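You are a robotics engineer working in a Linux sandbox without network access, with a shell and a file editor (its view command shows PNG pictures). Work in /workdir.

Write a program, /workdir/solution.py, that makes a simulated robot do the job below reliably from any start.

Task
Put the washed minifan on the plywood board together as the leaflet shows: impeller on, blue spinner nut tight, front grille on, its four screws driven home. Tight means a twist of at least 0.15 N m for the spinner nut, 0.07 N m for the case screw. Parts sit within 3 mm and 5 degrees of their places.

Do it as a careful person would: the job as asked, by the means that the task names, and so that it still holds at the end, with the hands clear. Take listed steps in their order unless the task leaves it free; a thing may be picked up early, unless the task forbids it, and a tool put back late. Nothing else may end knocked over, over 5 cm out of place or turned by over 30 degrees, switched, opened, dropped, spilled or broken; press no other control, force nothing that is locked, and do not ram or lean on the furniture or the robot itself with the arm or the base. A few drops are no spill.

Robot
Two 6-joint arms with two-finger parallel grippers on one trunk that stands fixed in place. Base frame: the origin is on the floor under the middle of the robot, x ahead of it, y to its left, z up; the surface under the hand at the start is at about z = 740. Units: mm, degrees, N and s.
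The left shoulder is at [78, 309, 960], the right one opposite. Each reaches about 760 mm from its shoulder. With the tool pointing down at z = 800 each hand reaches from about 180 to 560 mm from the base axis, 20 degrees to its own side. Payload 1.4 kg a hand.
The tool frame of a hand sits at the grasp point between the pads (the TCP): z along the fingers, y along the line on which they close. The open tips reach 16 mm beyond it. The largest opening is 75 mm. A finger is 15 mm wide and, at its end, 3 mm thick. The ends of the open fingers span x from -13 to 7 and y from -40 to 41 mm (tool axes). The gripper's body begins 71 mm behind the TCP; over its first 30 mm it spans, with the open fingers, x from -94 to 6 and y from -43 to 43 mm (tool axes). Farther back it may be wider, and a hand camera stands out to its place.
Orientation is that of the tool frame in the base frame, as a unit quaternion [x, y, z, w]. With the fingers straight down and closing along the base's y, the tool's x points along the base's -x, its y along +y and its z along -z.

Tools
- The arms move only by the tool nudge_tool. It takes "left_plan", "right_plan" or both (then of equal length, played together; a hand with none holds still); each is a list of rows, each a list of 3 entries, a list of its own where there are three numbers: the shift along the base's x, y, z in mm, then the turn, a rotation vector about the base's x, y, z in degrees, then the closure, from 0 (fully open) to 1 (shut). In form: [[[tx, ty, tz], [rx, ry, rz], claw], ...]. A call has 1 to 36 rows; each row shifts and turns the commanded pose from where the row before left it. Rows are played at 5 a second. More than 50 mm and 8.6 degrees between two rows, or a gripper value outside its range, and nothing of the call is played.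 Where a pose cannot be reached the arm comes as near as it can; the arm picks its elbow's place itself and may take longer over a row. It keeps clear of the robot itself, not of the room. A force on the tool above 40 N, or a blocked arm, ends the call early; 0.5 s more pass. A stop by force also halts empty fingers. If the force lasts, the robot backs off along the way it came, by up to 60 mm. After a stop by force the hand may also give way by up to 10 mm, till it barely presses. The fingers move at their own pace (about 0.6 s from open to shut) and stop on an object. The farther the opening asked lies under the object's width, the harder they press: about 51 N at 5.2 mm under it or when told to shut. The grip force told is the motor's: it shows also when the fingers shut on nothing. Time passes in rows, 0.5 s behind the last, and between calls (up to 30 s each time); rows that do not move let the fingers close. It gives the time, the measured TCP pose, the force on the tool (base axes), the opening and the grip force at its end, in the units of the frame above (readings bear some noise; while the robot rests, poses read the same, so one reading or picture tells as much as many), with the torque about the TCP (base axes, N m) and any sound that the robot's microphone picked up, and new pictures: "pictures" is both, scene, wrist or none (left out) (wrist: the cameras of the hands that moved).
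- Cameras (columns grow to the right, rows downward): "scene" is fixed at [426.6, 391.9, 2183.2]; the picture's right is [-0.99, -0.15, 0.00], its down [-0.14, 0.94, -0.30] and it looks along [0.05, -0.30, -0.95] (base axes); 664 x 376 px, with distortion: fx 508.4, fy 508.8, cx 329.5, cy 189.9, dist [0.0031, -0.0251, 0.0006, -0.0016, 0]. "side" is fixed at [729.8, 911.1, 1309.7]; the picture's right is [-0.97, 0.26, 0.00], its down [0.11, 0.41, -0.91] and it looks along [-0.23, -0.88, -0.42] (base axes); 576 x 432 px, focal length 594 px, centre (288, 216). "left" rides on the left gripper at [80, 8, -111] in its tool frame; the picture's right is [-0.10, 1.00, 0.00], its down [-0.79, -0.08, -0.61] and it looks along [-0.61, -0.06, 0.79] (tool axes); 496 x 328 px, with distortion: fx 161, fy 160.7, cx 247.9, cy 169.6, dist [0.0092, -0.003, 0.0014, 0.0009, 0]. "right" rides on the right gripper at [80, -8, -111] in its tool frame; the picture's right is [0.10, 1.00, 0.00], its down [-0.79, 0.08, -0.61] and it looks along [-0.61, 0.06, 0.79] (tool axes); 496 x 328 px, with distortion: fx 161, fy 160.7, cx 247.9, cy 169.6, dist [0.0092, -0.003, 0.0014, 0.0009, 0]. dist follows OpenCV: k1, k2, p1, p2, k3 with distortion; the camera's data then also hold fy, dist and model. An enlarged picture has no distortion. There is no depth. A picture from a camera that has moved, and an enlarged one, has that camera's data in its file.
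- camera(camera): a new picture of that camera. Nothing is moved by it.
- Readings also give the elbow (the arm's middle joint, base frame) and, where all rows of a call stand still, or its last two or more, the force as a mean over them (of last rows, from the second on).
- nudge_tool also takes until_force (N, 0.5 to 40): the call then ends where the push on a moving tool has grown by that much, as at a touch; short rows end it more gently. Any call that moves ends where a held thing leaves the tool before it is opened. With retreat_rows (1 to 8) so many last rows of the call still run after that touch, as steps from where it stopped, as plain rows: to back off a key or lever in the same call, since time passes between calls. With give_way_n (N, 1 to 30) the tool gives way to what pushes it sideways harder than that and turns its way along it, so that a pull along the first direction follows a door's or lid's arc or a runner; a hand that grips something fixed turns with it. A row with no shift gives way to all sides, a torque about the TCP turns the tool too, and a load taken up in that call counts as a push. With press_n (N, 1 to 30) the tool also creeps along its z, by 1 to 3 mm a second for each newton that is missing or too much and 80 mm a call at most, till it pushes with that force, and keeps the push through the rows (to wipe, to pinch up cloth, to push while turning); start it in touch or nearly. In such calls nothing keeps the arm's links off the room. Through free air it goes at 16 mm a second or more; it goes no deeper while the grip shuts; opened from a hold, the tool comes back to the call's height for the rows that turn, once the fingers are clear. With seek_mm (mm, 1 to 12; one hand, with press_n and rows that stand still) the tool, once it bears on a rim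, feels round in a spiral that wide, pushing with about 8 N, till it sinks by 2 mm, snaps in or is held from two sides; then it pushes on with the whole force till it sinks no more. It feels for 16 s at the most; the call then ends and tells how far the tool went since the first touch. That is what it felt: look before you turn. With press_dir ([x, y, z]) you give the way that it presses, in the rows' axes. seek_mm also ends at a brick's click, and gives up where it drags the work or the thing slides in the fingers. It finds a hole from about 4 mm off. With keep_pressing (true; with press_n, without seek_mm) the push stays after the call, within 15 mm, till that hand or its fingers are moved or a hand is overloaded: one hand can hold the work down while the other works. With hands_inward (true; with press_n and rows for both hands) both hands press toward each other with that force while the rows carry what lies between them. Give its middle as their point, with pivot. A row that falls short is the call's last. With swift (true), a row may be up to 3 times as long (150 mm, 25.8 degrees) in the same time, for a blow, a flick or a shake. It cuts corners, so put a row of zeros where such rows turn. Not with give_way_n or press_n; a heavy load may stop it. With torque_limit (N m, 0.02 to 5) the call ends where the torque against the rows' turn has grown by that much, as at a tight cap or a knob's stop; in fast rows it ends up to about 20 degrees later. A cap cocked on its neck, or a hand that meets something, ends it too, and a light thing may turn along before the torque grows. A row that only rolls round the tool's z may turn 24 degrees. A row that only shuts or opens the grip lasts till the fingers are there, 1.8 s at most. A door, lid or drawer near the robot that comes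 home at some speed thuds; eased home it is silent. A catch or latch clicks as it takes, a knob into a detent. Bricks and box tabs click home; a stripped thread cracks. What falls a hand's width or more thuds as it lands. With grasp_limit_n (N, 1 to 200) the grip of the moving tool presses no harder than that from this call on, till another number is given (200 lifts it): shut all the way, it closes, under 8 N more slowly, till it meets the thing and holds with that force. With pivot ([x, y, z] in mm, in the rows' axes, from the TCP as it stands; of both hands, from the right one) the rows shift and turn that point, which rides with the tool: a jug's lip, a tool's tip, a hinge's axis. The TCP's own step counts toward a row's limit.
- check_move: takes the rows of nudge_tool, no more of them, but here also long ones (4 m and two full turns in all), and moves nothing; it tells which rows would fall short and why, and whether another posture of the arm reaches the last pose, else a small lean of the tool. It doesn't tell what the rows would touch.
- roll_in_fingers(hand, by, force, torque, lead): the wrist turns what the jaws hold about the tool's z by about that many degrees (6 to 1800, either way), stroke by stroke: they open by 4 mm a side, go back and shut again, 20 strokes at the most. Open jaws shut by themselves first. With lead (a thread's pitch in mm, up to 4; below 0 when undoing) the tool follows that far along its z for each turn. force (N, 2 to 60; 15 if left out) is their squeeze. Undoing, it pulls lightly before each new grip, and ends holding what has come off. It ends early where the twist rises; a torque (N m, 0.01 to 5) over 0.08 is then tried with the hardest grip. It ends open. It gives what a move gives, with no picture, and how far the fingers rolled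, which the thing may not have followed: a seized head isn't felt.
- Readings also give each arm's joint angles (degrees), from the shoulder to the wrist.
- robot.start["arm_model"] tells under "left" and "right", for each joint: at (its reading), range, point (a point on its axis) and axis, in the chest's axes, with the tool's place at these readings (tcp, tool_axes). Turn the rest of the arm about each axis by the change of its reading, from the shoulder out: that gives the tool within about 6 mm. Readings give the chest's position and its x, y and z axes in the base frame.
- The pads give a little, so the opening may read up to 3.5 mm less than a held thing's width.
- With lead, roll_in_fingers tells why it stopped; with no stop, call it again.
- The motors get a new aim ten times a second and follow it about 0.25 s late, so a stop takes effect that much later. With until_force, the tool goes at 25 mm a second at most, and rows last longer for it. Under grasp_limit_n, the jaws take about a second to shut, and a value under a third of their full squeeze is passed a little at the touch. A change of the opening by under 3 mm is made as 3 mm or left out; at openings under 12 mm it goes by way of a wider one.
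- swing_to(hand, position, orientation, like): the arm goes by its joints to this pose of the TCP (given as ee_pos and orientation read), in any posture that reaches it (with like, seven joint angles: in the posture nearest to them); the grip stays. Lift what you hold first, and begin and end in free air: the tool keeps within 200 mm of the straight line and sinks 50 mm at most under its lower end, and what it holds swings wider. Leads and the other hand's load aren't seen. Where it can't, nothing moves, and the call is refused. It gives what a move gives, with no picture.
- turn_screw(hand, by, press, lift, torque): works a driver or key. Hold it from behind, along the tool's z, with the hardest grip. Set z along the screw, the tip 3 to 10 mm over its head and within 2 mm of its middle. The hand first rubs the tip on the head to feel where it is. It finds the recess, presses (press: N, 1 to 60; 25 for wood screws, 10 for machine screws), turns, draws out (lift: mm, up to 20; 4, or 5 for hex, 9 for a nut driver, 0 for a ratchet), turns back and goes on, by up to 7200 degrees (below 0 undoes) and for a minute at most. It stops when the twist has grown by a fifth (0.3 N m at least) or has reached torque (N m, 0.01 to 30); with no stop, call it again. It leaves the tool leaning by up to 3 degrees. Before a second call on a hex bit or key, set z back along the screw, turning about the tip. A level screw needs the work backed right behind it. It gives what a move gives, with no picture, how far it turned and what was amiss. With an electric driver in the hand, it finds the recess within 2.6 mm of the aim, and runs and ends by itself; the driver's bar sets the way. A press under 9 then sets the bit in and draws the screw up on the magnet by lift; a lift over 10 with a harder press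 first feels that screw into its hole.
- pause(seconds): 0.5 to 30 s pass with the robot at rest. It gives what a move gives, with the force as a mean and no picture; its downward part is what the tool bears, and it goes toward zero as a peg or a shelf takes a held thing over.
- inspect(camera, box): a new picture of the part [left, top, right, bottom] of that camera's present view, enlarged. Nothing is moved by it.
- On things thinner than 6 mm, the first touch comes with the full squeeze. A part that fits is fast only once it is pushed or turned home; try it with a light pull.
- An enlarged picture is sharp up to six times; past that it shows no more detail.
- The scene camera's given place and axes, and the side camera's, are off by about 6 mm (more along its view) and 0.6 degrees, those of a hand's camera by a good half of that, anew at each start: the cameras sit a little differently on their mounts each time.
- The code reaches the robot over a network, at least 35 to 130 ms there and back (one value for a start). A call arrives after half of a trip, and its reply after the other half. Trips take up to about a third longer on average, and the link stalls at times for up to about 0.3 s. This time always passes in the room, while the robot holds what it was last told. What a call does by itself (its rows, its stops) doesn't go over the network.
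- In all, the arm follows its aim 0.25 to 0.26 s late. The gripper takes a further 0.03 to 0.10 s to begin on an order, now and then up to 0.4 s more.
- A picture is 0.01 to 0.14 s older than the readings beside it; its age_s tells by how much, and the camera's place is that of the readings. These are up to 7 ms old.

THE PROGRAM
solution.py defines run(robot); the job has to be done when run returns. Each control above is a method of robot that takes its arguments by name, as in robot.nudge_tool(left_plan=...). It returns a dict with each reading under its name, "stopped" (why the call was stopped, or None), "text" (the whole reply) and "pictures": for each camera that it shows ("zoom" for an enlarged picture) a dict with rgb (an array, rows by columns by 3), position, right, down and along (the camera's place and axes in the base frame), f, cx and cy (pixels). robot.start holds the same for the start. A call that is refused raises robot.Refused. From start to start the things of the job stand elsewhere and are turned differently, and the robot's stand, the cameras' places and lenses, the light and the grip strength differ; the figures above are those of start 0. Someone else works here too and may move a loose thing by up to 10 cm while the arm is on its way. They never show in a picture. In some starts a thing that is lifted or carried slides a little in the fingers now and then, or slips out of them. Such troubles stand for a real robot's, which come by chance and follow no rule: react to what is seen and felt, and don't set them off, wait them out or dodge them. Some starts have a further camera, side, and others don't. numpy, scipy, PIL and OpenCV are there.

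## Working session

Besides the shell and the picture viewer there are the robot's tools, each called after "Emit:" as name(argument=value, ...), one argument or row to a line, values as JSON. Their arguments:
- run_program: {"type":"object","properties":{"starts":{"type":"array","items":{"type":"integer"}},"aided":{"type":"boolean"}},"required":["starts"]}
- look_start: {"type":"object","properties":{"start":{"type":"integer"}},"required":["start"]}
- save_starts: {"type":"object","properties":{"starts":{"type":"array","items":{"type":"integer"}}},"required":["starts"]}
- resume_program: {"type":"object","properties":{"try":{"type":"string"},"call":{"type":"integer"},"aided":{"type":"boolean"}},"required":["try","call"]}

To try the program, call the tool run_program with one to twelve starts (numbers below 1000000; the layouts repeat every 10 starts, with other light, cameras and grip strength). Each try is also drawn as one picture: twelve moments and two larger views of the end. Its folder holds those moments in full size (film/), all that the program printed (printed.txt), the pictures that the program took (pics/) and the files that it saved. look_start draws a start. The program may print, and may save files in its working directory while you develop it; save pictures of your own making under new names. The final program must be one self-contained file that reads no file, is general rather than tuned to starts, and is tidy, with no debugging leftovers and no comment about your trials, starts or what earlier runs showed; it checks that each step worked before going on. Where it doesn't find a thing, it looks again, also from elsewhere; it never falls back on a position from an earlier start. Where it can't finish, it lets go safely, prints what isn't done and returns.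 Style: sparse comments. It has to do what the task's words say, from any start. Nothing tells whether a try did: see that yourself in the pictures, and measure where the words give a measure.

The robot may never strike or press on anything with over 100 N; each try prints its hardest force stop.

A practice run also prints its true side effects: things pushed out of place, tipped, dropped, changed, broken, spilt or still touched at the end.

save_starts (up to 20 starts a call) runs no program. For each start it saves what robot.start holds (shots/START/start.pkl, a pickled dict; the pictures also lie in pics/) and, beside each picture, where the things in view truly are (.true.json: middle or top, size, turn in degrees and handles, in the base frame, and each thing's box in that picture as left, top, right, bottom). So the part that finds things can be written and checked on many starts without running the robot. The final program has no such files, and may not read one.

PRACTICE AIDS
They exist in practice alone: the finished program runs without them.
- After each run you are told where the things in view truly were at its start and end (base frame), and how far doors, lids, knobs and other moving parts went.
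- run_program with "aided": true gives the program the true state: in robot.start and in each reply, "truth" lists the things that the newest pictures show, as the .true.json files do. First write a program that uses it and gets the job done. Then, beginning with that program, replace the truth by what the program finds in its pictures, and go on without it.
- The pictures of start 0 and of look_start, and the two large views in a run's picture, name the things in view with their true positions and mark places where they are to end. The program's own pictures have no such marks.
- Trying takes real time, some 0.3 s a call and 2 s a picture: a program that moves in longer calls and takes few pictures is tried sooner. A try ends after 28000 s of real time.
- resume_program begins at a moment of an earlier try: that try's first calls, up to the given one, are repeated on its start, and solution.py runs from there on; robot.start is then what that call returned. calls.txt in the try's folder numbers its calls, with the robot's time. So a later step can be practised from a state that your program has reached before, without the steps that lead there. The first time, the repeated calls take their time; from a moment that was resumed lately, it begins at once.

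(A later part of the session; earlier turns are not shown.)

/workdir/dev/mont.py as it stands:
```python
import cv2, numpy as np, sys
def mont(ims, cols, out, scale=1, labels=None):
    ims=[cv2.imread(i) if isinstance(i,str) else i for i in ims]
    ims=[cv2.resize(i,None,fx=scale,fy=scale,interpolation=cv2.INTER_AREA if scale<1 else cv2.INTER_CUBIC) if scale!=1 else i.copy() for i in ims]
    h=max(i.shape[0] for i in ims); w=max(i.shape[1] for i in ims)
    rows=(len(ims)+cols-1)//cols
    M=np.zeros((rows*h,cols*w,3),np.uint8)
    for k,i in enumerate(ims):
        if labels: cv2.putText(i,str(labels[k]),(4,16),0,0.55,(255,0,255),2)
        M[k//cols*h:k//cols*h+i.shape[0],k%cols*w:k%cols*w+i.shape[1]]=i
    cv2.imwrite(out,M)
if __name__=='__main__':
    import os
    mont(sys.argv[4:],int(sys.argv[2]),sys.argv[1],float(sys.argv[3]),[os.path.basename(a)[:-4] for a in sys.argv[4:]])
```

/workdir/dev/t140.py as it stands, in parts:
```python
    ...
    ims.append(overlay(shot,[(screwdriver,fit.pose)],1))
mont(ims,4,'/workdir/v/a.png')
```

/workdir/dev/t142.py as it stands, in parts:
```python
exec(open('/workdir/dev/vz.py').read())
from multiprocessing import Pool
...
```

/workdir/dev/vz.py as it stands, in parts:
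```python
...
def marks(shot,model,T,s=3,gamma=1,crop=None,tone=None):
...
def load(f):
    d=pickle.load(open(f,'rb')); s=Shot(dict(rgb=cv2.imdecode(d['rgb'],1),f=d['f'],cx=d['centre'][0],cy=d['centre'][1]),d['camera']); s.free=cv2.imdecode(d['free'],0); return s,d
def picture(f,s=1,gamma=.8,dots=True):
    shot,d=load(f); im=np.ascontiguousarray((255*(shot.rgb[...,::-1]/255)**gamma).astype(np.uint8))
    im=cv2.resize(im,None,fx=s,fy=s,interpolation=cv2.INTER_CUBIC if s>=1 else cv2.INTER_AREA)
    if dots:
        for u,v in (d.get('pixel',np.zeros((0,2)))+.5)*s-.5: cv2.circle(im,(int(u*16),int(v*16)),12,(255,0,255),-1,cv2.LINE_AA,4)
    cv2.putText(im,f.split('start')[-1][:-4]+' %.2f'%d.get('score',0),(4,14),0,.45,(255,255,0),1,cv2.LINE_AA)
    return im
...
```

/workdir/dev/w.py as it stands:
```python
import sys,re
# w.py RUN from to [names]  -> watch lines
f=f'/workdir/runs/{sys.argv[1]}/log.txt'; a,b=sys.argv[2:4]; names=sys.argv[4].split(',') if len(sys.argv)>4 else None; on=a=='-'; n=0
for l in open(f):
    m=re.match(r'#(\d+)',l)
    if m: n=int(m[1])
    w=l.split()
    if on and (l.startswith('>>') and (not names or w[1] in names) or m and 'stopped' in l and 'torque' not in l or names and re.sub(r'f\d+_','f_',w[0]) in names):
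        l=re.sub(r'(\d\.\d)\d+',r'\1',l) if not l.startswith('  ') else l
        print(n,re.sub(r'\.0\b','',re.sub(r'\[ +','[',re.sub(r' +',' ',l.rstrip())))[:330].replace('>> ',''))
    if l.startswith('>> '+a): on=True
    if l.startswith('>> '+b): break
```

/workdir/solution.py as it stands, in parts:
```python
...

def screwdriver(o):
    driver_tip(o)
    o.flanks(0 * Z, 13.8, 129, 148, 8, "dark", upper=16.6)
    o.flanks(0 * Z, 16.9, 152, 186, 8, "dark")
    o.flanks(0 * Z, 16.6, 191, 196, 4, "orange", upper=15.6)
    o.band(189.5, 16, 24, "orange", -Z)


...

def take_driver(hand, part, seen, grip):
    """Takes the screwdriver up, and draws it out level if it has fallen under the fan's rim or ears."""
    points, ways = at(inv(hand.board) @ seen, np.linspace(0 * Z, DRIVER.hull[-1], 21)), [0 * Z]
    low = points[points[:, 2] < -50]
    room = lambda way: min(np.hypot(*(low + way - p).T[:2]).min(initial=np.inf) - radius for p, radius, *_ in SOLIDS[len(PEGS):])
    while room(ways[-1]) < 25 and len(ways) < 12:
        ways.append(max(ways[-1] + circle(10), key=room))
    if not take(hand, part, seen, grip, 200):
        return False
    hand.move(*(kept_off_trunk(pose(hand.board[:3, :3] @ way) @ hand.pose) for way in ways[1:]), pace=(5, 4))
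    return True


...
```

```bash
cd /workdir; cp runs/053_start131/solution.py solution.py; for s in 150 153 154 158 159; do echo "=== $s"; python3 dev/w.py 056_start$s DROPPED zzz take_driver,DROPPED,lay | sed "s/\[('cross scr', //; s/screwdriver//; s/array//; s/take_driver/take/" | cut -c1-130; done
```

```text
=== 150
219 take t291 60 True 5.5 ends [219.7 38.1 92.4 -69.7] [(([170.5, -5.7, -9.1]), 37, 29)]
230 lay t304 
248 take t330 157 True 32.8 ends [342.2 141.8 205.7 -10.8] [(([273.7, 64.8, -47.9]), 47, 1)]
251 DROPPED at row 13 of 24 [(([161.3, -16.3, -27.2]), 32, 38)]
278 take t364 60 True 4.9 ends [229.7 32.2 84. -64.1] [(([170.8, -12.1, -7.1]), 32, 38)]
288 lay t375 
306 take t402 157 True 32.8 ends [340.6 138.9 199.6 -9.4] [(([271.4, 62.8, -49.9]), 46, 1)]
309 DROPPED at row 11 of 23 [(([181.1 , -6.9 , -72.1]), 32, 22)]
332 take t436 157 True 32.5 ends [261.1 51.1 90.4 -62. ] [(([215, 13.4, -49.1]), 31, 19)]
342 lay t448 
360 take t474 157 True 32.8 ends [336.8 139.5 205.4 -17.5] [(([272.6, 58.5, -50.9]), 49, 22)]
363 DROPPED at row 15 of 23 [(([127.9, -91.9, -72.4]), 103, 22)]
388 take t507 157 True 32.5 ends [96.4 6.7 144.9 -192.1] [(([155.6, -91.7, -52.4]), 102, 20)]
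399 lay t530 
417 take t558 157 True 32.8 ends [155.4 2.3 360.1 4.4] [(([256.2, 4.3, -50.1]), -179, 23)]
420 DROPPED at row 13 of 39 [(([211.1, -56.3, -79.3]), -101, 157)]
449 take t588 157 True 32.5 ends [189.2 -153.9 232 46.2] [(([211.8, -55.7, -58.3]), -101, 157)]
459 lay t600 
478 take t621 157 True 31.5 ends [276.6 -116.5 273.2 88.2] [(([275.5, -14.6, -62.2]), -90, 168)]
481 DROPPED at row 15 of 30 [(([171, 1.5, -71.1]), -58, 43)]
=== 153
226 take t288 157 True 31.9 ends [103.6 -99.8 271.5 17.3] [(([201.2, -53, -60.5]), -146, 162)]
236 lay t300 
255 take t325 157 True 32.2 ends [154.7 -18.8 345.6 55.1] [(([246.9, 16.7, -62.1]), -159, 160)]
258 DROPPED at row 14 of 29 [(([196.2, 24.9 , -75.2]), -103, 115)]
310 take t398 157 True 32.8 ends [170.7 -72.2 222.5 125.9] [(([194.2, 23.6, -56.2]), -103, 114)]
323 lay t414 
345 take t439 157 True 33 ends [164.4 -17.8 356.2 53.8] [(([260.4, 11.8 , -64.1]), -159, 122)]
348 DROPPED at row 12 of 28 [(([158.2, -2.1, -74.4]), -105, 101)]
400 take t512 157 True 28.8 ends [148.1 -101.9 184 99.7] [(([161.1, -1.9, -55.4]), -105, 97)]
411 lay t525 
433 take t552 157 True 29.1 ends [142.9 -15.8 334.6 56.2] [(([235.3, 23.8, -58.1]), -163, 100)]
436 DROPPED at row 15 of 30 [(([158.9, 0.9, -75.4]), -92, 115)]
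460 take t580 157 True 32.8 ends [152.7 -99.5 163.7 104.9] [(([157.8, 1.7, -57.4]), -92, 115)]
472 lay t595 
491 take t620 157 True 33 ends [147.9 -19.4 339.4 53.3] [(([243.2, 12.4, -59.1]), -160, 118)]
494 DROPPED at row 12 of 30 [(([186, -12, -71.4]), -119, 22)]
=== 154
191 take t241 157 False 57.2 ends [229 31.7 87.8 -71.8 ] [(([163.1, -17.8, -28.2]), 36, 31)]
223 take t269 157 True 31.5 ends [232.9 34.2 90.3 -71] [(([174.7, -9.8, -8.2]), 36, 32)]
233 lay t280 
251 take t302 157 True 32.8 ends [341. 134.7 205.6 -18.9] [(([278.2, 56.2, -50.2 ]), 49, 22)]
254 DROPPED at row 14 of 23 [(([144.1, -22.9, -19.2]), 36, 38)]
274 take t331 60 False 23.8 ends [209.4 18 64.6 -70.6] [(([144.1, -22.9, -19.2]), 36, 38)]
419 take t371 60 True 4.9 ends [207.6 19.6 66.1 -69.9] [(([158, -19.5, -1.2]), 34, 37)]
429 lay t382 
447 take t405 157 True 32.8 ends [335.2 135.3 200. -18.2] [(([268.5, 58.7 , -51.1]), 49, 1)]
450 DROPPED at row 12 of 23 [(([171.2, -8.7, -31.2]), 35, 27)]
476 take t434 157 True 31.7 ends [237. 39.8 96.6 -64.5] [(([180.2, -4, -11.2]), 35, 27)]
488 lay t446 
507 take t469 157 True 32.2 ends [335.4 139.4 201.8 -15.6] [(([271.6, 61.2, -55.1]), 49, 5)]
510 DROPPED at row 15 of 23 [(([162.1, -60.9, -79.4]), 62, 170)]
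537 take t497 60 True 5.2 ends [204.7 27.8 110.5 -153.9 ] [(([163.6 , -61.1, -56.4]), 61, 170)]
547 lay t509 
565 take t531 157 True 32.6 ends [333.8 143.3 219.7 -26.7] [(([279.1, 58.3, -56.1]), 58, 157)]
568 DROPPED at row 12 of 23 [(([162.1, -33.9, -74.3]), 59, 79)]
583 take t553 157 False 57.4 ends [219.8 45.8 103.5 -122.7 ] [(([162.1, -33.9, -74.3]), 59, 79)]
599 take t573 157 False 57.4 ends [219.9 45.3 103.3 -123. ] [(([162.1, -33.9, -74.3]), 59, 79)]
630 take t600 60 True 4.9 ends [220 46 103.3 -122.2] [(([170.9, -38.4, -56.3]), 59, 81)]
641 lay t612 
=== 158
199 take t262 157 True 33 ends [181.6 11.3 108.4 -179.9] [(([150.2, -84.5, -58]), 71, 157)]
209 lay t274 
226 take t300 157 True 33.3 ends [273.9 139.1 272.4 -65.5] [(([276.9, 31.8, -55.9]), 92, 157)]
229 DROPPED at row 14 of 22 [(([155.2, -64.9, -71]), 70, 44)]
251 take t330 157 True 32.7 ends [191.1 29 117.6 -162.1] [(([150.9, -66.2, -51]), 70, 44)]
262 lay t344 
280 take t373 157 True 33 ends [274.2 123.9 273.1 -80.7] [(([270.7, 17.9 , -50.9]), 90, 44)]
283 DROPPED at row 11 of 21 [(([128, -53.3, -71]), 70, 43)]
312 take t408 22 True 5.1 ends [164.5 40.2 88.6 -150] [(([148.9, -62.6 , -59]), 69, 42)]
322 lay t421 
343 take t448 157 True 33 ends [270.7 137.2 272.4 -67.4] [(([271.1, 27.7, -50.9]), 92, 43)]
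346 DROPPED at row 14 of 21 [(([149.5, -26.5, -21.9]), 28, 60)]
376 take t491 60 True 4.8 ends [220.4 8.4 63.5 -63.7] [(([158, -25.4, -0.9]), 28, 60)]
387 lay t503 
405 take t529 157 True 33 ends [342.2 137.9 208.4 -17] [(([272.2, 60.2, -50.8]), 51, 42)]
408 DROPPED at row 13 of 23 [(([152.8, -13.9, -26.9]), 36, 57)]
444 take t577 60 True 4.8 ends [222.4 34.5 74.6 -62.9] [(([162.3, -6.5, -7.9]), 36, 58)]
455 lay t590 
=== 159
214 take t265 157 True 32.4 ends [64.7 -51.7 238.7 56.5 ] [(([202.4, 8.7, -68.4]), -149, 173)]
225 lay t277 
247 take t303 157 True 32.8 ends [140.4 -15.1 341.5 23.8] [(([241.3, 1.4 , -64.3]), -171, 171)]
250 DROPPED at row 14 of 32 [(([146.6, -14.4, -71.5 ]), -104, 65)]
272 take t328 157 True 32.8 ends [131.5 -113 169.7 88.2] [(([146.4, -13.4, -52.5 ]), -105, 65)]
283 lay t342 
303 take t367 157 True 33.2 ends [143.6 -15.3 344.8 23.2] [(([245.1 , 3, -58.3]), -174, 59)]
306 DROPPED at row 12 of 32 [(([192.3, -31.6, -78.4]), -129, 173)]
333 take t394 157 True 32.4 ends [130.3 -109.1 259.4 49.8] [(([193.5, -32.4, -61.4]), -131, 173)]
343 lay t406 
364 take t430 157 True 32.8 ends [141.6 -15.5 343. 21.7] [(([241.5, 0.4, -65.3]), -172, 172)]
367 DROPPED at row 15 of 32 [(([118.6, -22.4, -78.5]), -82, 157)]
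```

```bash
cd /workdir; python3 dev/w.py 056_start147 - zzz put_screws,put_grille,take_driver,aim,strokes,drive_screw,lay | cut -c1-170; python3 dev/w.py 056_start147 drive_screw zzz land,correct,sight_tip | sed 's/array//g' | cut -c1-120 | head -70
```

```text
252 put_grille t373 call 252
410 put_screws t557 call 416
444 take_driver t578 157 True 32 ends [326 104.1 328.5 -100.4] [(array([328.2, -4.1, -51.9]), 92, 4)]
455 lay t592 screwdriver
473 take_driver t615 157 True 32 ends [164.5 95.7 357.2 26.6] [(array([261.2, 59.4, -51.9]), 159, 5)]
482 aim t624 [76.1 -76.1] top 13.1 spot 14.3 [7.9 -2.1 18.5] tilt 1.9 [143.4 0.1 66.9] [([409, -128, 846], -85, 0)]
513 strokes t674 False
519 aim t674 [76.1 -76.1] top 13.1 spot 13.6 [-6.3 -0.7 12.9] tilt 2.8 [137.4 0 74.3] [([408, -129, 845], -19, 0)]
570 strokes t755 False
576 aim t755 [76.1 -76.1] top 11.6 spot 12.2 [0.1 -0.5 11.3] tilt 0.2 [137.7 -0.6 74.2] [([408, -129, 844], -13, 0)]
629 strokes t838 False
635 aim t838 [76.1 -76.1] top 11 spot 10.8 [4.1 -2. 9.7] tilt 1.3 [140.5 -1.7 70.7] [([408, -129, 843], -14, 0)]
654 strokes t869 False
660 aim t869 [76.1 -76.1] top 10.1 spot 10.4 [-5.1 -0.5 13.8] tilt 2.9 [134.6 -0.1 77.3] [([408, -129, 842], 166, 0)]
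690 strokes t916 True
696 aim t916 [76.1 -76.1] top 9.6 spot 10 [3.4 0.5 12] tilt 0.8 [136.8 -3. 72.4] [([408, -128, 842], -141, 0)]
699 drive_screw t929 [76.1 -76.1 0. ] [([408, -128, 842], -141, 0)]
706 aim t934 [-76.1 76.1] top 14.7 spot 14.3 [1.8 4.6 13.7] tilt 0.7 [140.5 -6 72.9 ] [([590, -14, 846], -87, 0)]
717 strokes t956 False
723 aim t956 [-76.1 76.1] top 14.3 spot 14.1 [1.3 -1.1 9.7] tilt 2.3 [146.4 -7.3 67] [([589, -13, 846], -136, 0)]
728 strokes t969 False
734 aim t969 [-76.1 76.1] top 14 spot 14.1 [0.3 1.7 15.8] tilt 0.2 [140.7 -6.3 67.5] [([589, -13, 846], -136, 0)]
746 strokes t988 False
752 aim t988 [-76.1 76.1] top 14.2 spot 14.1 [1.3 4.5 12.9 ] tilt 0.5 [143.2 -7.7 66.6] [([589, -13, 846], -136, 0)]
772 strokes t1019 False
778 aim t1019 [-76.1 76.1] top 13.7 spot 13.9 [-2.2 1.8 14.2] tilt 0.7 [141.6 -6.6 67.4] [([589, -13, 846], 162, 0)]
804 strokes t1056 False
810 aim t1056 [-76.1 76.1] top 13.6 spot 13.7 [-5.2 2.1 14.6] tilt 2.4 [137.7 -5.8 72] [([589, -13, 845], 74, 0)]
823 strokes t1080 False
829 aim t1080 [-76.1 76.1] top 13.6 spot 13.6 [0.3 5 11.9] tilt 0.9 [140.8 -8.4 67.6] [([589, -13, 845], -15, 0)]
841 strokes t1099 False
847 aim t1099 [-76.1 76.1] top 13.6 spot 13.6 [-1 1 15] tilt 0.5 [138.7 -6.1 69.2] [([589, -13, 845], -15, 0)]
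859 strokes t1119 False
869 aim t1119 [-76.1 76.1] top 13.5 spot 13.6 [-6.4 2.1 15.2] tilt 3.7 [134 -4.9 74.3] [([589, -13, 845], -15, 0)]
894 strokes t1164 False
900 aim t1164 [-76.1 76.1] top 13.1 spot 13 [-2.5 2. 11.4] tilt 2.7 [130.5 -7.4 80. ] [([589, -13, 845], -131, 0)]
912 strokes t1183 False
918 aim t1183 [-76.1 76.1] top 13.4 spot 13 [3.9 -5.6 6.7] tilt 0.8 [134.6 -4.8 80] [([589, -13, 845], -131, 0)]
938 strokes t1209 False
948 aim t1209 [-76.1 76.1] top 12.7 spot 13 [-11.9 -6.1 32.3] tilt 1.5 [108.4 -2.5 78.6] [([589, -13, 845], -131, 0)]
964 lay t1245 screwdriver
983 take_driver t1271 157 True 32.4 ends [164. 93.5 355.6 21.5 ] [(array([259.6, 52.9 , -55.9]), 160, 3)]
992 aim t1280 [-76.1 76.1] top 13.4 spot 13 [8.8 5.7 9.8] tilt 1.5 [144.9 -6 70.3] [([589, -13, 845], -131, 0)]
1022 strokes t1327 False
1028 aim t1327 [-76.1 76.1] top 13 spot 12.5 [-0.5 1.5 14.3] tilt 1.4 [147.1 -5.8 66.7] [([589, -13, 845], 84, 0)]
1080 strokes t1408 False
702 sight_tip (([-0.6, 0, 0.5]), ([2.2, 1.2, -1.5])) [([590, -14, 846], -87, 0)]
706 sight_tip (([-0.4, 1.1, 0.5]), ([-1.6, 0.6, -2.2])) [([590, -14, 846], -87, 0)]
706 correct 4.7 [1.8 4.6 13.7] [140.5 -6 72.9 ] [-0.8 -0 -0.4]
709 sight_tip (([-0.4, 1.2 , 0.5]), ([0.8, 0.9, -0.4])) [([590, -14, 846], -87, 0)]
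709 correct 0.2 [-0.4 -0 5.9] [140.5 -6.3 72.8] [-0.8 -0 -0.4]
711 land t948 [3 1.8 -4.4] 11.7 -0
715 sight_tip (([-0.2, 0.2, 0.1]), ([7.4, 1.5, 0])) [([589, -13, 846], -136, 0)]
715 correct 5.4 [7.3 -0.6 3.8] [142.9 -7.1 68] [-0.8 -0 -0.4]
719 sight_tip (([-1.2, -0.2, 0.1]), ([2.8 , -0.4, -2])) [([589, -13, 846], -136, 0)]
723 sight_tip (([-0.5, 0.9, 0]), ([-0.1, -1.7, -1])) [([589, -13, 846], -136, 0)]
723 correct 3.7 [1.3 -1.1 9.7] [146.4 -7.3 67] [-0.9 -0 -0.4]
726 sight_tip (([-0.5, 0.9, -0. ]), ([-8.5 , -7.7, 2.6])) [([589, -13, 846], -136, 0)]
726 correct 3.8 [-1. -2.2 3.5] [145.7 -4.2 69.1] [-0.9 -0 -0.4]
730 sight_tip (([-1.4, -0.4, -0.5]), ([-1.5, 6, 3.4])) [([589, -13, 846], -136, 0)]
734 sight_tip (([-0.2, 0.4, -0.2]), ([3.4, 4.8, 2.3])) [([589, -13, 846], -136, 0)]
734 correct 5.6 [0.3 1.7 15.8] [140.7 -6.3 67.5] [-0.9 -0. -0.4]
737 sight_tip (([-0.2, 0.3, -0.3]), ([0, -1.7, -1])) [([589, -13, 846], -136, 0)]
737 correct 1.5 [0.9 -1.5 3] [140.7 -4.8 67.8] [-0.9 -0. -0.4]
739 sight_tip (([-0.2, 0.3, -0.3]), ([0.6 , -2. , -1])) [([589, -13, 846], -136, 0)]
739 correct 1.7 [0.5 -1.5 2.2] [140.9 -3.1 67.7] [-0.9 -0. -0.4]
741 sight_tip (([-0.3, 0.4, -0.2]), ([-0.5 , 2, -0.7])) [([589, -13, 846], -136, 0)]
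741 correct 1.8 [-1.9 1.3 6.2] [140.2 -3.9 69.2] [-0.9 -0. -0.4]
743 sight_tip (([-0.2, 0.4 , -0.2]), ([1.8, -0.4, -0.5])) [([589, -13, 846], -136, 0)]
743 correct 1.2 [0.9 -1.5 3.4] [140.7 -3.3 68.2] [-0.9 -0. -0.4]
748 sight_tip (([-1.1, -0.3, -0.4 ]), ([3.3, 1.7, -0.3])) [([589, -13, 846], -136, 0)]
752 sight_tip (([-0.1, 0.3, 0.1]), ([0.9, 3, -0.2])) [([589, -13, 846], -136, 0)]
752 correct 5.3 [1.3 4.5 12.9 ] [143.2 -7.7 66.6] [-0.9 -0 -0.4]
755 sight_tip (([-0.1, 0.2, 0.1]), ([-0.2, -1.8, 0.2])) [([589, -13, 846], -136, 0)]
755 correct 1.1 [1.7 -1.7 2.7] [143.5 -6.8 66.1] [-0.9 -0 -0.4]
757 sight_tip (([-0, 0.4 , 0]), ([-0.6, -0.8, -0])) [([589, -13, 846], -136, 0)]
757 correct 0.5 [0 -1 3.9] [143.5 -6.3 66.4] [-0.9 -0 -0.4]
759 land t1004 [5.4 4 -4.4] 8.7 0
763 sight_tip (([-0.1, 0.4, 0.1]), ([0.4, -1.1, -0])) [([589, -13, 846], 162, 0)]
763 correct 1 [1 -1.7 4.6] [143.8 -5.5 65.8] [-0.9 -0 -0.4]
765 sight_tip (([-0.1, 0.4, 0]), ([-1.5, 1.5, -0.3])) [([589, -13, 846], 162, 0)]
765 correct 2.1 [-1.5 1.2 5] [142.9 -6.3 67.6] [-0.9 -0 -0.4]
767 sight_tip (([-0.1, 0.3, 0.1]), ([0, -2.1, 0.1])) [([589, -13, 846], 162, 0)]
767 correct 1.4 [1.5 -1.3 3] [143.3 -5.1 66.9] [-0.9 -0 -0.4]
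769 sight_tip (([-0.1, 0.4, 0.1]), ([-0.7, 1.3, 0.2])) [([589, -13, 846], 162, 0)]
769 correct 1.2 [-1.7 1.4 6] [142.9 -6.1 67.6] [-0.9 -0 -0.4]
774 sight_tip (([-1.1, -0.3, -0.4]), ([-0.6, 1.6, 0.8 ])) [([589, -13, 846], 162, 0)]
778 sight_tip (([-0.4 , 0.4, -0.3]), ([0.9, 1.4, 0.2])) [([589, -13, 846], 162, 0)]
778 correct 1.4 [-2.2 1.8 14.2] [141.6 -6.6 67.4] [-0.9 -0 -0.4]
781 sight_tip (([-0.3, 0.3 , -0.3 ]), ([-0.2, -1.5, -0.3])) [([589, -13, 846], 162, 0)]
781 correct 1 [0.7 -3.4 2.1] [141.7 -5.5 67.5] [-0.9 -0 -0.4]
783 sight_tip (([-0.3, 0.1, -0.3]), ([0.6, -0.3, -0.7])) [([589, -13, 846], 162, 0)]
783 correct 0.5 [-0.5 -2.5 3.5] [141.7 -4.9 67.5] [-0.9 -0 -0.4]
785 sight_tip (([-0.3, 0.4, -0.4]), ([3.3, 1.7, -3.6])) [([589, -13, 846], 162, 0)]
785 correct 1.1 [0.2 -0.2 3.8] [141.4 -4.1 68.3] [-0.9 -0 -0.4]
787 land t1037 [4 2.1 -4.6] 9.4 -0
791 sight_tip None [([589, -13, 845], 74, 0)]
794 sight_tip (([-0.4, 0.4, -0.4]), ([-1.4, 3.9, -0.3])) [([589, -13, 845], 74, 0)]
794 correct 3.4 [-1.5 4.2 7.1] [140.1 -6.3 70.7] [-0.9 -0 -0.4]
797 sight_tip (([-0.4, 0.4, -0.5]), ([-1.4, -4.5, 1.8])) [([589, -13, 845], 74, 0)]
797 correct 2.4 [1.4 -0.6 3.6] [141 -4.6 69.1] [-0.9 -0 -0.4]
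799 sight_tip (([-0.4, 0.4, -0.5]), ([-1.8, 2.2, -0.1])) [([589, -13, 845], 74, 0)]
799 correct 2.5 [-1.3 1 4.6 ] [140 -5.8 71.1] [-0.9 -0 -0.4]
801 sight_tip (([-0.4, 0.4, -0.4]), ([-1.4, -2.8 , 1.5])) [([589, -13, 845], 74, 0)]
801 correct 1.3 [1.2 -1.2 4] [140.5 -5 70.2] [-0.9 -0 -0.4]
806 sight_tip (([-1.2, -0.4, -0.2]), ([-3.2, 2.3, 0.6])) [([589, -13, 845], 74, 0)]
810 sight_tip (([-0.4, 0.5, -0.3]), ([7.3, 7.8 , -5.1])) [([589, -13, 845], 74, 0)]
810 correct 3.3 [-5.2 2.1 14.6] [137.7 -5.8 72] [-0.8 -0 -0.4]
813 sight_tip (([-0.5 , 0.3, -0.4]), ([1.5, 0, -0.5])) [([589, -13, 845], 74, 0)]
813 correct 0.7 [1.6 -2.2 4.5] [138.1 -5.5 71.4] [-0.8 -0 -0.4]
815 sight_tip (([-0.4, 0.5, -0.4]), ([-0.1, 0, -0.2])) [([589, -13, 845], 74, 0)]
815 correct 0.3 [1 -0.5 5.5] [137.9 -5.4 71.7] [-0.8 -0 -0.4]
817 land t1071 [2.8 0.3 -3.9] 5.5 -0
821 sight_tip (([-0.4, 0.5 , -0.5]), ([4.7, -0, -0])) [([589, -13, 845], -15, 0)]
821 correct 3.7 [4 0 3.8] [139.6 -5.2 68.4 ] [-0.8 -0 -0.4]
825 sight_tip (([-1, -0.2, -0.3 ]), ([1.7, 2, -0])) [([589, -13, 845], -15, 0)]
```

```bash
cd /workdir; awk '/^#69[0-9] /{on=1} on' runs/056_start147/log.txt | grep -E "driver_tip" | cut -c1-110 | head -75; cat dev/t134.py; ls runs/056_start147/*driver_tip* | wc -l; ls runs/*/f*driver_tip.pkl | cut -d/ -f2 | uniq -c
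```

```text
    f243_driver_tip score 0.65 n 81 off [-4.21 -0.31  0.86 -0.1   1.15  0.  ] 0.1s
    f246_driver_tip score 0.79 n 80 off [-4.38 -1.05 -0.31 -0.09  0.8   0.  ] 0.1s
    f249_driver_tip score 0.95 n 60 off [-1.58 -1.42 -0.97 -0.12 -0.45  0.  ] 0.1s
    f252_driver_tip score 0.60 n 67 off [ 2.24 -1.68 -1.69  0.67  0.12  0.  ] 0.1s
    f254_driver_tip score 0.65 n 82 off [-0.32 -2.14  0.07  0.12 -0.29  0.  ] 0.1s
    f256_driver_tip score 0.68 n 85 off [-7.08 -2.32  0.19  0.17  1.83 -0.  ] 0.1s
    f259_driver_tip score 0.90 n 63 off [-1.59  0.61 -1.98 -0.4   2.24  0.  ] 0.1s
    f262_driver_tip score 0.59 n 72 off [ 0.64  0.88 -1.01  1.26  0.59  0.  ] 0.1s
    f264_driver_tip score 0.56 n 80 off [ 0.69  1.19  2.75  0.83 -0.39 -0.  ] 0.1s
    f265_driver_tip score 0.59 n 81 off [ 8.5   7.49  2.67  3.43 -3.56 -0.  ] 0.7s
    f268_driver_tip score 0.96 n 60 off [ 3.33 -5.35  2.89 -1.36 -0.52 -0.  ] 0.1s
    f271_driver_tip score 0.61 n 70 off [-2.8  -5.45  2.09 -1.23  0.86 -0.  ] 0.1s
    f273_driver_tip score 0.65 n 88 off [ 0.07  1.47 -1.42  0.42 -0.38  0.  ] 0.1s
    f275_driver_tip score 0.65 n 88 off [-0.47  1.64 -1.42  1.    0.37 -0.  ] 0.1s
    f277_driver_tip score 0.67 n 85 off [ 1.   -2.43 -1.08  0.28 -0.06  0.  ] 0.1s
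    f279_driver_tip score 0.62 n 88 off [-1.53 -0.08 -0.83  0.53  0.48 -0.  ] 0.1s
    f282_driver_tip score 0.91 n 60 off [-2.11 -1.61 -0.77 -0.25 -0.05  0.  ] 0.1s
    f285_driver_tip score 0.64 n 68 off [-0.58 -3.39 -0.14 -0.32  0.51 -0.  ] 0.1s
    f287_driver_tip score 0.66 n 88 off [ 0.27  1.62  0.46  0.5  -0.64 -0.  ] 0.1s
    f289_driver_tip score 0.61 n 87 off [ 0.67  0.48 -0.    0.83 -0.    0.  ] 0.1s
    f291_driver_tip score 0.65 n 85 off [-0.38  0.68  0.03  0.99  0.25 -0.  ] 0.1s
    f293_driver_tip score 0.64 n 84 off [ 1.85 -1.86 -0.28  0.51 -0.39  0.  ] 0.2s
    f295_driver_tip score 0.64 n 88 off [-0.03  1.75  0.29  1.07  0.   -0.  ] 0.2s
    f297_driver_tip score 0.65 n 80 off [ 1.01 -1.72  0.41  0.31 -0.46  0.  ] 0.2s
    f300_driver_tip score 0.95 n 60 off [ 1.88 -1.22  0.32 -0.44 -0.22 -0.  ] 0.2s
    f303_driver_tip score 0.61 n 70 off [-0.46 -1.89 -0.08 -0.26  0.26 -0.  ] 0.2s
    f305_driver_tip score 0.65 n 88 off [ 0.52  1.26 -0.7   0.34 -0.58 -0.  ] 0.1s
    f307_driver_tip score 0.70 n 88 off [-0.29  0.12 -1.07  0.57  0.05 -0.  ] 0.1s
    f309_driver_tip score 0.58 n 88 off [ 0.66  0.17 -1.23  0.76  0.16  0.  ] 0.2s
    f310_driver_tip score 0.60 n 88 off [-2.84 -2.34 -4.06  1.92 -1.55  0.  ] 0.8s
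    f312_driver_tip score 0.55 n 78 off [ 1.58 -4.43 -0.79 -0.94 -0.47  0.  ] 0.2s
    f313_driver_tip score 0.52 n 86 off [-4.14 -8.71 -4.43 -2.35  1.47  0.  ] 0.7s
    f316_driver_tip score 0.60 n 78 off [ 2.25 -4.27 -0.83 -0.76 -0.8   0.  ] 0.1s
    f318_driver_tip score 0.63 n 86 off [ 1.69  4.18  1.34  0.84 -1.26 -0.  ] 0.2s
    f320_driver_tip score 0.58 n 83 off [ 3.8   0.06  1.13  0.56 -1.35  0.  ] 0.1s
    f321_driver_tip score 0.63 n 83 off [ 2.42 -2.51 -0.68  0.9  -3.08  0.  ] 0.6s
    f323_driver_tip score 0.69 n 86 off [ 1.69  2.5   1.14  0.51 -1.28 -0.  ] 0.1s
    f326_driver_tip score 0.93 n 60 off [ 4.6  -1.66  0.37 -0.18 -2.11  0.  ] 0.1s
    f329_driver_tip score 0.48 n 71 off [ 0.21 -1.77 -0.43 -0.49 -0.04 -0.  ] 0.1s
    f330_driver_tip score 0.59 n 80 off [-6.4  -8.74 -5.47 -2.46  1.58  0.  ] 0.6s
    f332_driver_tip score 0.65 n 88 off [-1.   -0.47 -1.03  0.59  0.39 -0.  ] 0.1s
    f334_driver_tip score 0.59 n 88 off [ 0.67 -0.55 -0.68  0.64  0.08  0.  ] 0.1s
    f336_driver_tip score 0.65 n 88 off [-4.27 -0.72 -0.57  0.65  1.5  -0.  ] 0.1s
    f339_driver_tip score 0.94 n 60 off [-0.55 -1.78 -0.31 -0.7   0.98 -0.  ] 0.1s
    f342_driver_tip score 0.66 n 70 off [-0.1  -2.42 -0.33  0.31  0.64 -0.  ] 0.1s
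    f344_driver_tip score 0.67 n 88 off [ 0.88  1.73 -0.47  0.33 -0.63 -0.  ] 0.1s
    f346_driver_tip score 0.68 n 88 off [-0.11  1.76 -0.5   0.62 -0.19 -0.  ] 0.1s
    f348_driver_tip score 0.60 n 88 off [ 1.02  1.67 -0.47  1.12 -0.09  0.  ] 0.2s
    f350_driver_tip score 0.63 n 88 off [ 2.04  0.08 -0.6   0.51 -0.65  0.  ] 0.1s
    f353_driver_tip score 0.94 n 60 off [ 1.58 -1.65  0.83 -0.49 -0.16 -0.  ] 0.1s
    f356_driver_tip score 0.65 n 69 off [-0.85 -2.35  0.37 -0.45  0.37 -0.  ] 0.1s
    f358_driver_tip score 0.61 n 87 off [-1.17  1.51 -0.95  0.88  0.36 -0.  ] 0.2s
    f360_driver_tip score 0.65 n 88 off [ 0.84 -1.4  -1.18  0.34 -0.09  0.  ] 0.2s
    f362_driver_tip score 0.64 n 88 off [-0.74  0.86 -1.22  1.02  0.59 -0.  ] 0.2s
    f364_driver_tip score 0.63 n 88 off [ 0.87 -1.92 -1.27  0.28 -0.09  0.  ] 0.1s
    f367_driver_tip score 0.90 n 60 off [ 6.65 -0.82  1.34  0.36 -3.65  0.  ] 0.1s
    f370_driver_tip score 0.45 n 72 off [ 1.64 -3.43 -1.15 -0.69 -0.54  0.  ] 0.1s
    f371_driver_tip score 0.42 n 80 off [-4.94 -8.49 -5.21 -2.68  1.82 -0.  ] 0.6s
    f374_driver_tip score 0.61 n 69 off [ 3.12 -3.36 -1.25 -0.99 -1.31  0.  ] 0.1s
    f376_driver_tip score 0.60 n 84 off [-0.38 -0.58 -1.88 -0.21  0.17 -0.  ] 0.1s
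    f378_driver_tip score 0.61 n 86 off [-2.34 -2.09 -1.98 -0.28  0.82 -0.  ] 0.1s
    f380_driver_tip score 0.62 n 86 off [-1.21 -2.01 -2.85 -0.1   0.68 -0.  ] 0.1s
    f382_driver_tip score 0.64 n 86 off [ 1.02 -2.22 -2.59 -0.32  0.01 -0.  ] 0.2s
    f384_driver_tip score 0.59 n 86 off [ 4.05 -2.11 -1.99 -0.54 -1.62  0.  ] 0.1s
    f387_driver_tip score 0.88 n 62 off [ 3.42 -1.83  0.28 -0.15 -1.91  0.  ] 0.2s
    f390_driver_tip score 0.60 n 74 off [ 1.34 -3.58 -0.95 -1.93 -1.27  0.  ] 0.2s
    f392_driver_tip score 0.65 n 88 off [ 0.3   0.44 -1.28  0.48 -0.13  0.  ] 0.2s
    f394_driver_tip score 0.58 n 88 off [-1.25 -0.76 -1.93  0.87  0.72 -0.  ] 0.1s
    f396_driver_tip score 0.64 n 88 off [ 0.93  0.11 -1.48  0.72 -0.05  0.  ] 0.2s
    f398_driver_tip score 0.64 n 88 off [-0.63 -1.72 -1.04  0.43  0.4  -0.  ] 0.1s
    f401_driver_tip score 0.83 n 66 off [-2.28  1.39 -2.51  0.4   0.36 -0.  ] 0.2s
    f404_driver_tip score 0.62 n 86 off [-1.36  0.72 -2.23  0.58  0.65  0.  ] 0.1s
    f406_driver_tip score 0.58 n 84 off [ 0.01 -1.45  1.32  0.6   0.06  0.  ] 0.1s
    f407_driver_tip score 0.57 n 84 off [-1.48 -2.48  0.03  1.25 -0.79  0.  ] 0.8s
    f409_driver_tip score 0.62 n 80 off [-0.45 -1.2   2.57 -0.19 -0.48  0.  ] 0.1s
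import glob,re,numpy as np
np.set_printoptions(precision=2,suppress=True,linewidth=170)
V=lambda s:np.array([float(x) for x in s.replace(',',' ').split()])
def parse(f):
    out=[];k=0;tips=[];head=None;pend=[];last=[]
    for l in open(f):
        m=re.match(r'\s+(f\d+_driver_tip) score ([\d.]+)',l)
        if m: tips.append((m[1],float(m[2])))
        m=re.match(r'\s+(f\d+_head_on_ear) score ([\d.]+)',l)
        if m: head=(m[1],float(m[2]))
        if l.startswith('>> drive_screw '): k+=1
        if l.startswith('>> sight_tip'):
            m=re.findall(r'array\(\[([^\]]*)\]',l)
            e=dict(run=f[:-8],hole=k,tip=tips[-1],ntip=len(tips),head=head,top=V(m[0]) if m else None,res=V(m[1]) if m else None,kind='hover'); tips=[]; out.append(e); pend.append(e)
        if l.startswith('>> correct') and pend:
            last=pend; pend=[]
            for e in last: e['corr']=float(l.split()[2])
        if l.startswith('>> aim'):
            for e in last: e['kind']='aim'
    return out
if __name__=='__main__':
  for f in sorted(glob.glob('runs/039*/log.txt')):
    E=parse(f); s=''
    for k in range(4):
        H=[e for e in E if e['hole']==k and e['kind']=='hover']; G=[e for e in H if e['res'] is not None]
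        if G: s+='| n%3d none%2d res %.1f big%2d sc %.2f hd %.2f '%(len(H),len(H)-len(G),np.median([np.linalg.norm(e['res'][:2]) for e in G]),sum(e.get('corr',0)>1.2 for e in G),np.median([e['tip'][1] for e in H]),np.median([e['head'][1] for e in H]))
    print(f[14:16],s)
150
      3 026_start1
      4 027_start1
     32 028_start1
      4 029_start1
    102 030_start1
     50 031_start1
     72 033_start0
     94 033_start1
     63 033_start2
    182 033_start8
     57 033_start9
     73 034_start2
     55 034_start4
     64 034_start8
     70 034_start9
      2 037_start20
      2 037_start21
      2 037_start22
      2 037_start23
      2 037_start25
      2 037_start26
      2 037_start27
      2 037_start28
      2 037_start29
      2 037_start33
    170 038_start24
    231 038_start40
    198 038_start42
    189 038_start43
    198 038_start44
    217 038_start45
    176 038_start46
    169 038_start47
    189 038_start48
    252 038_start49
    256 038_start51
    214 039_start13
    175 039_start22
    182 039_start41
    254 039_start45
    221 039_start51
    208 039_start60
    257 039_start64
    168 039_start66
    192 039_start67
    205 039_start68
    267 039_start69
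     14 055_start145
     40 055_start147
    150 056_start147
```

```bash
cd /workdir; cat > dev/t144.py <<'E'
exec(open('/workdir/dev/vz.py').read())
ims=[]
for n in sys.argv[1:]:
    shot,d=load(f'runs/056_start147/f{n}_driver_tip.pkl'); im=marks(shot,driver_tip,d['pose'],3,0.8,crop=35); cv2.putText(im,n+' %.2f'%d['score'],(4,14),0,.5,(255,255,0),1,cv2.LINE_AA); ims.append(im)
mont(ims,len(ims),'/workdir/v/a.png')
E
python3 dev/t144.py 264 265 273 277 329; RAW=1 python3 - <<'E'
exec(open('/workdir/dev/vz.py').read())
mont([picture(f'runs/056_start147/f{n}_driver_tip.pkl',2,dots=False) for n in (273,329)],2,'/workdir/v/b.png')
E
```

```text
(no output)
```

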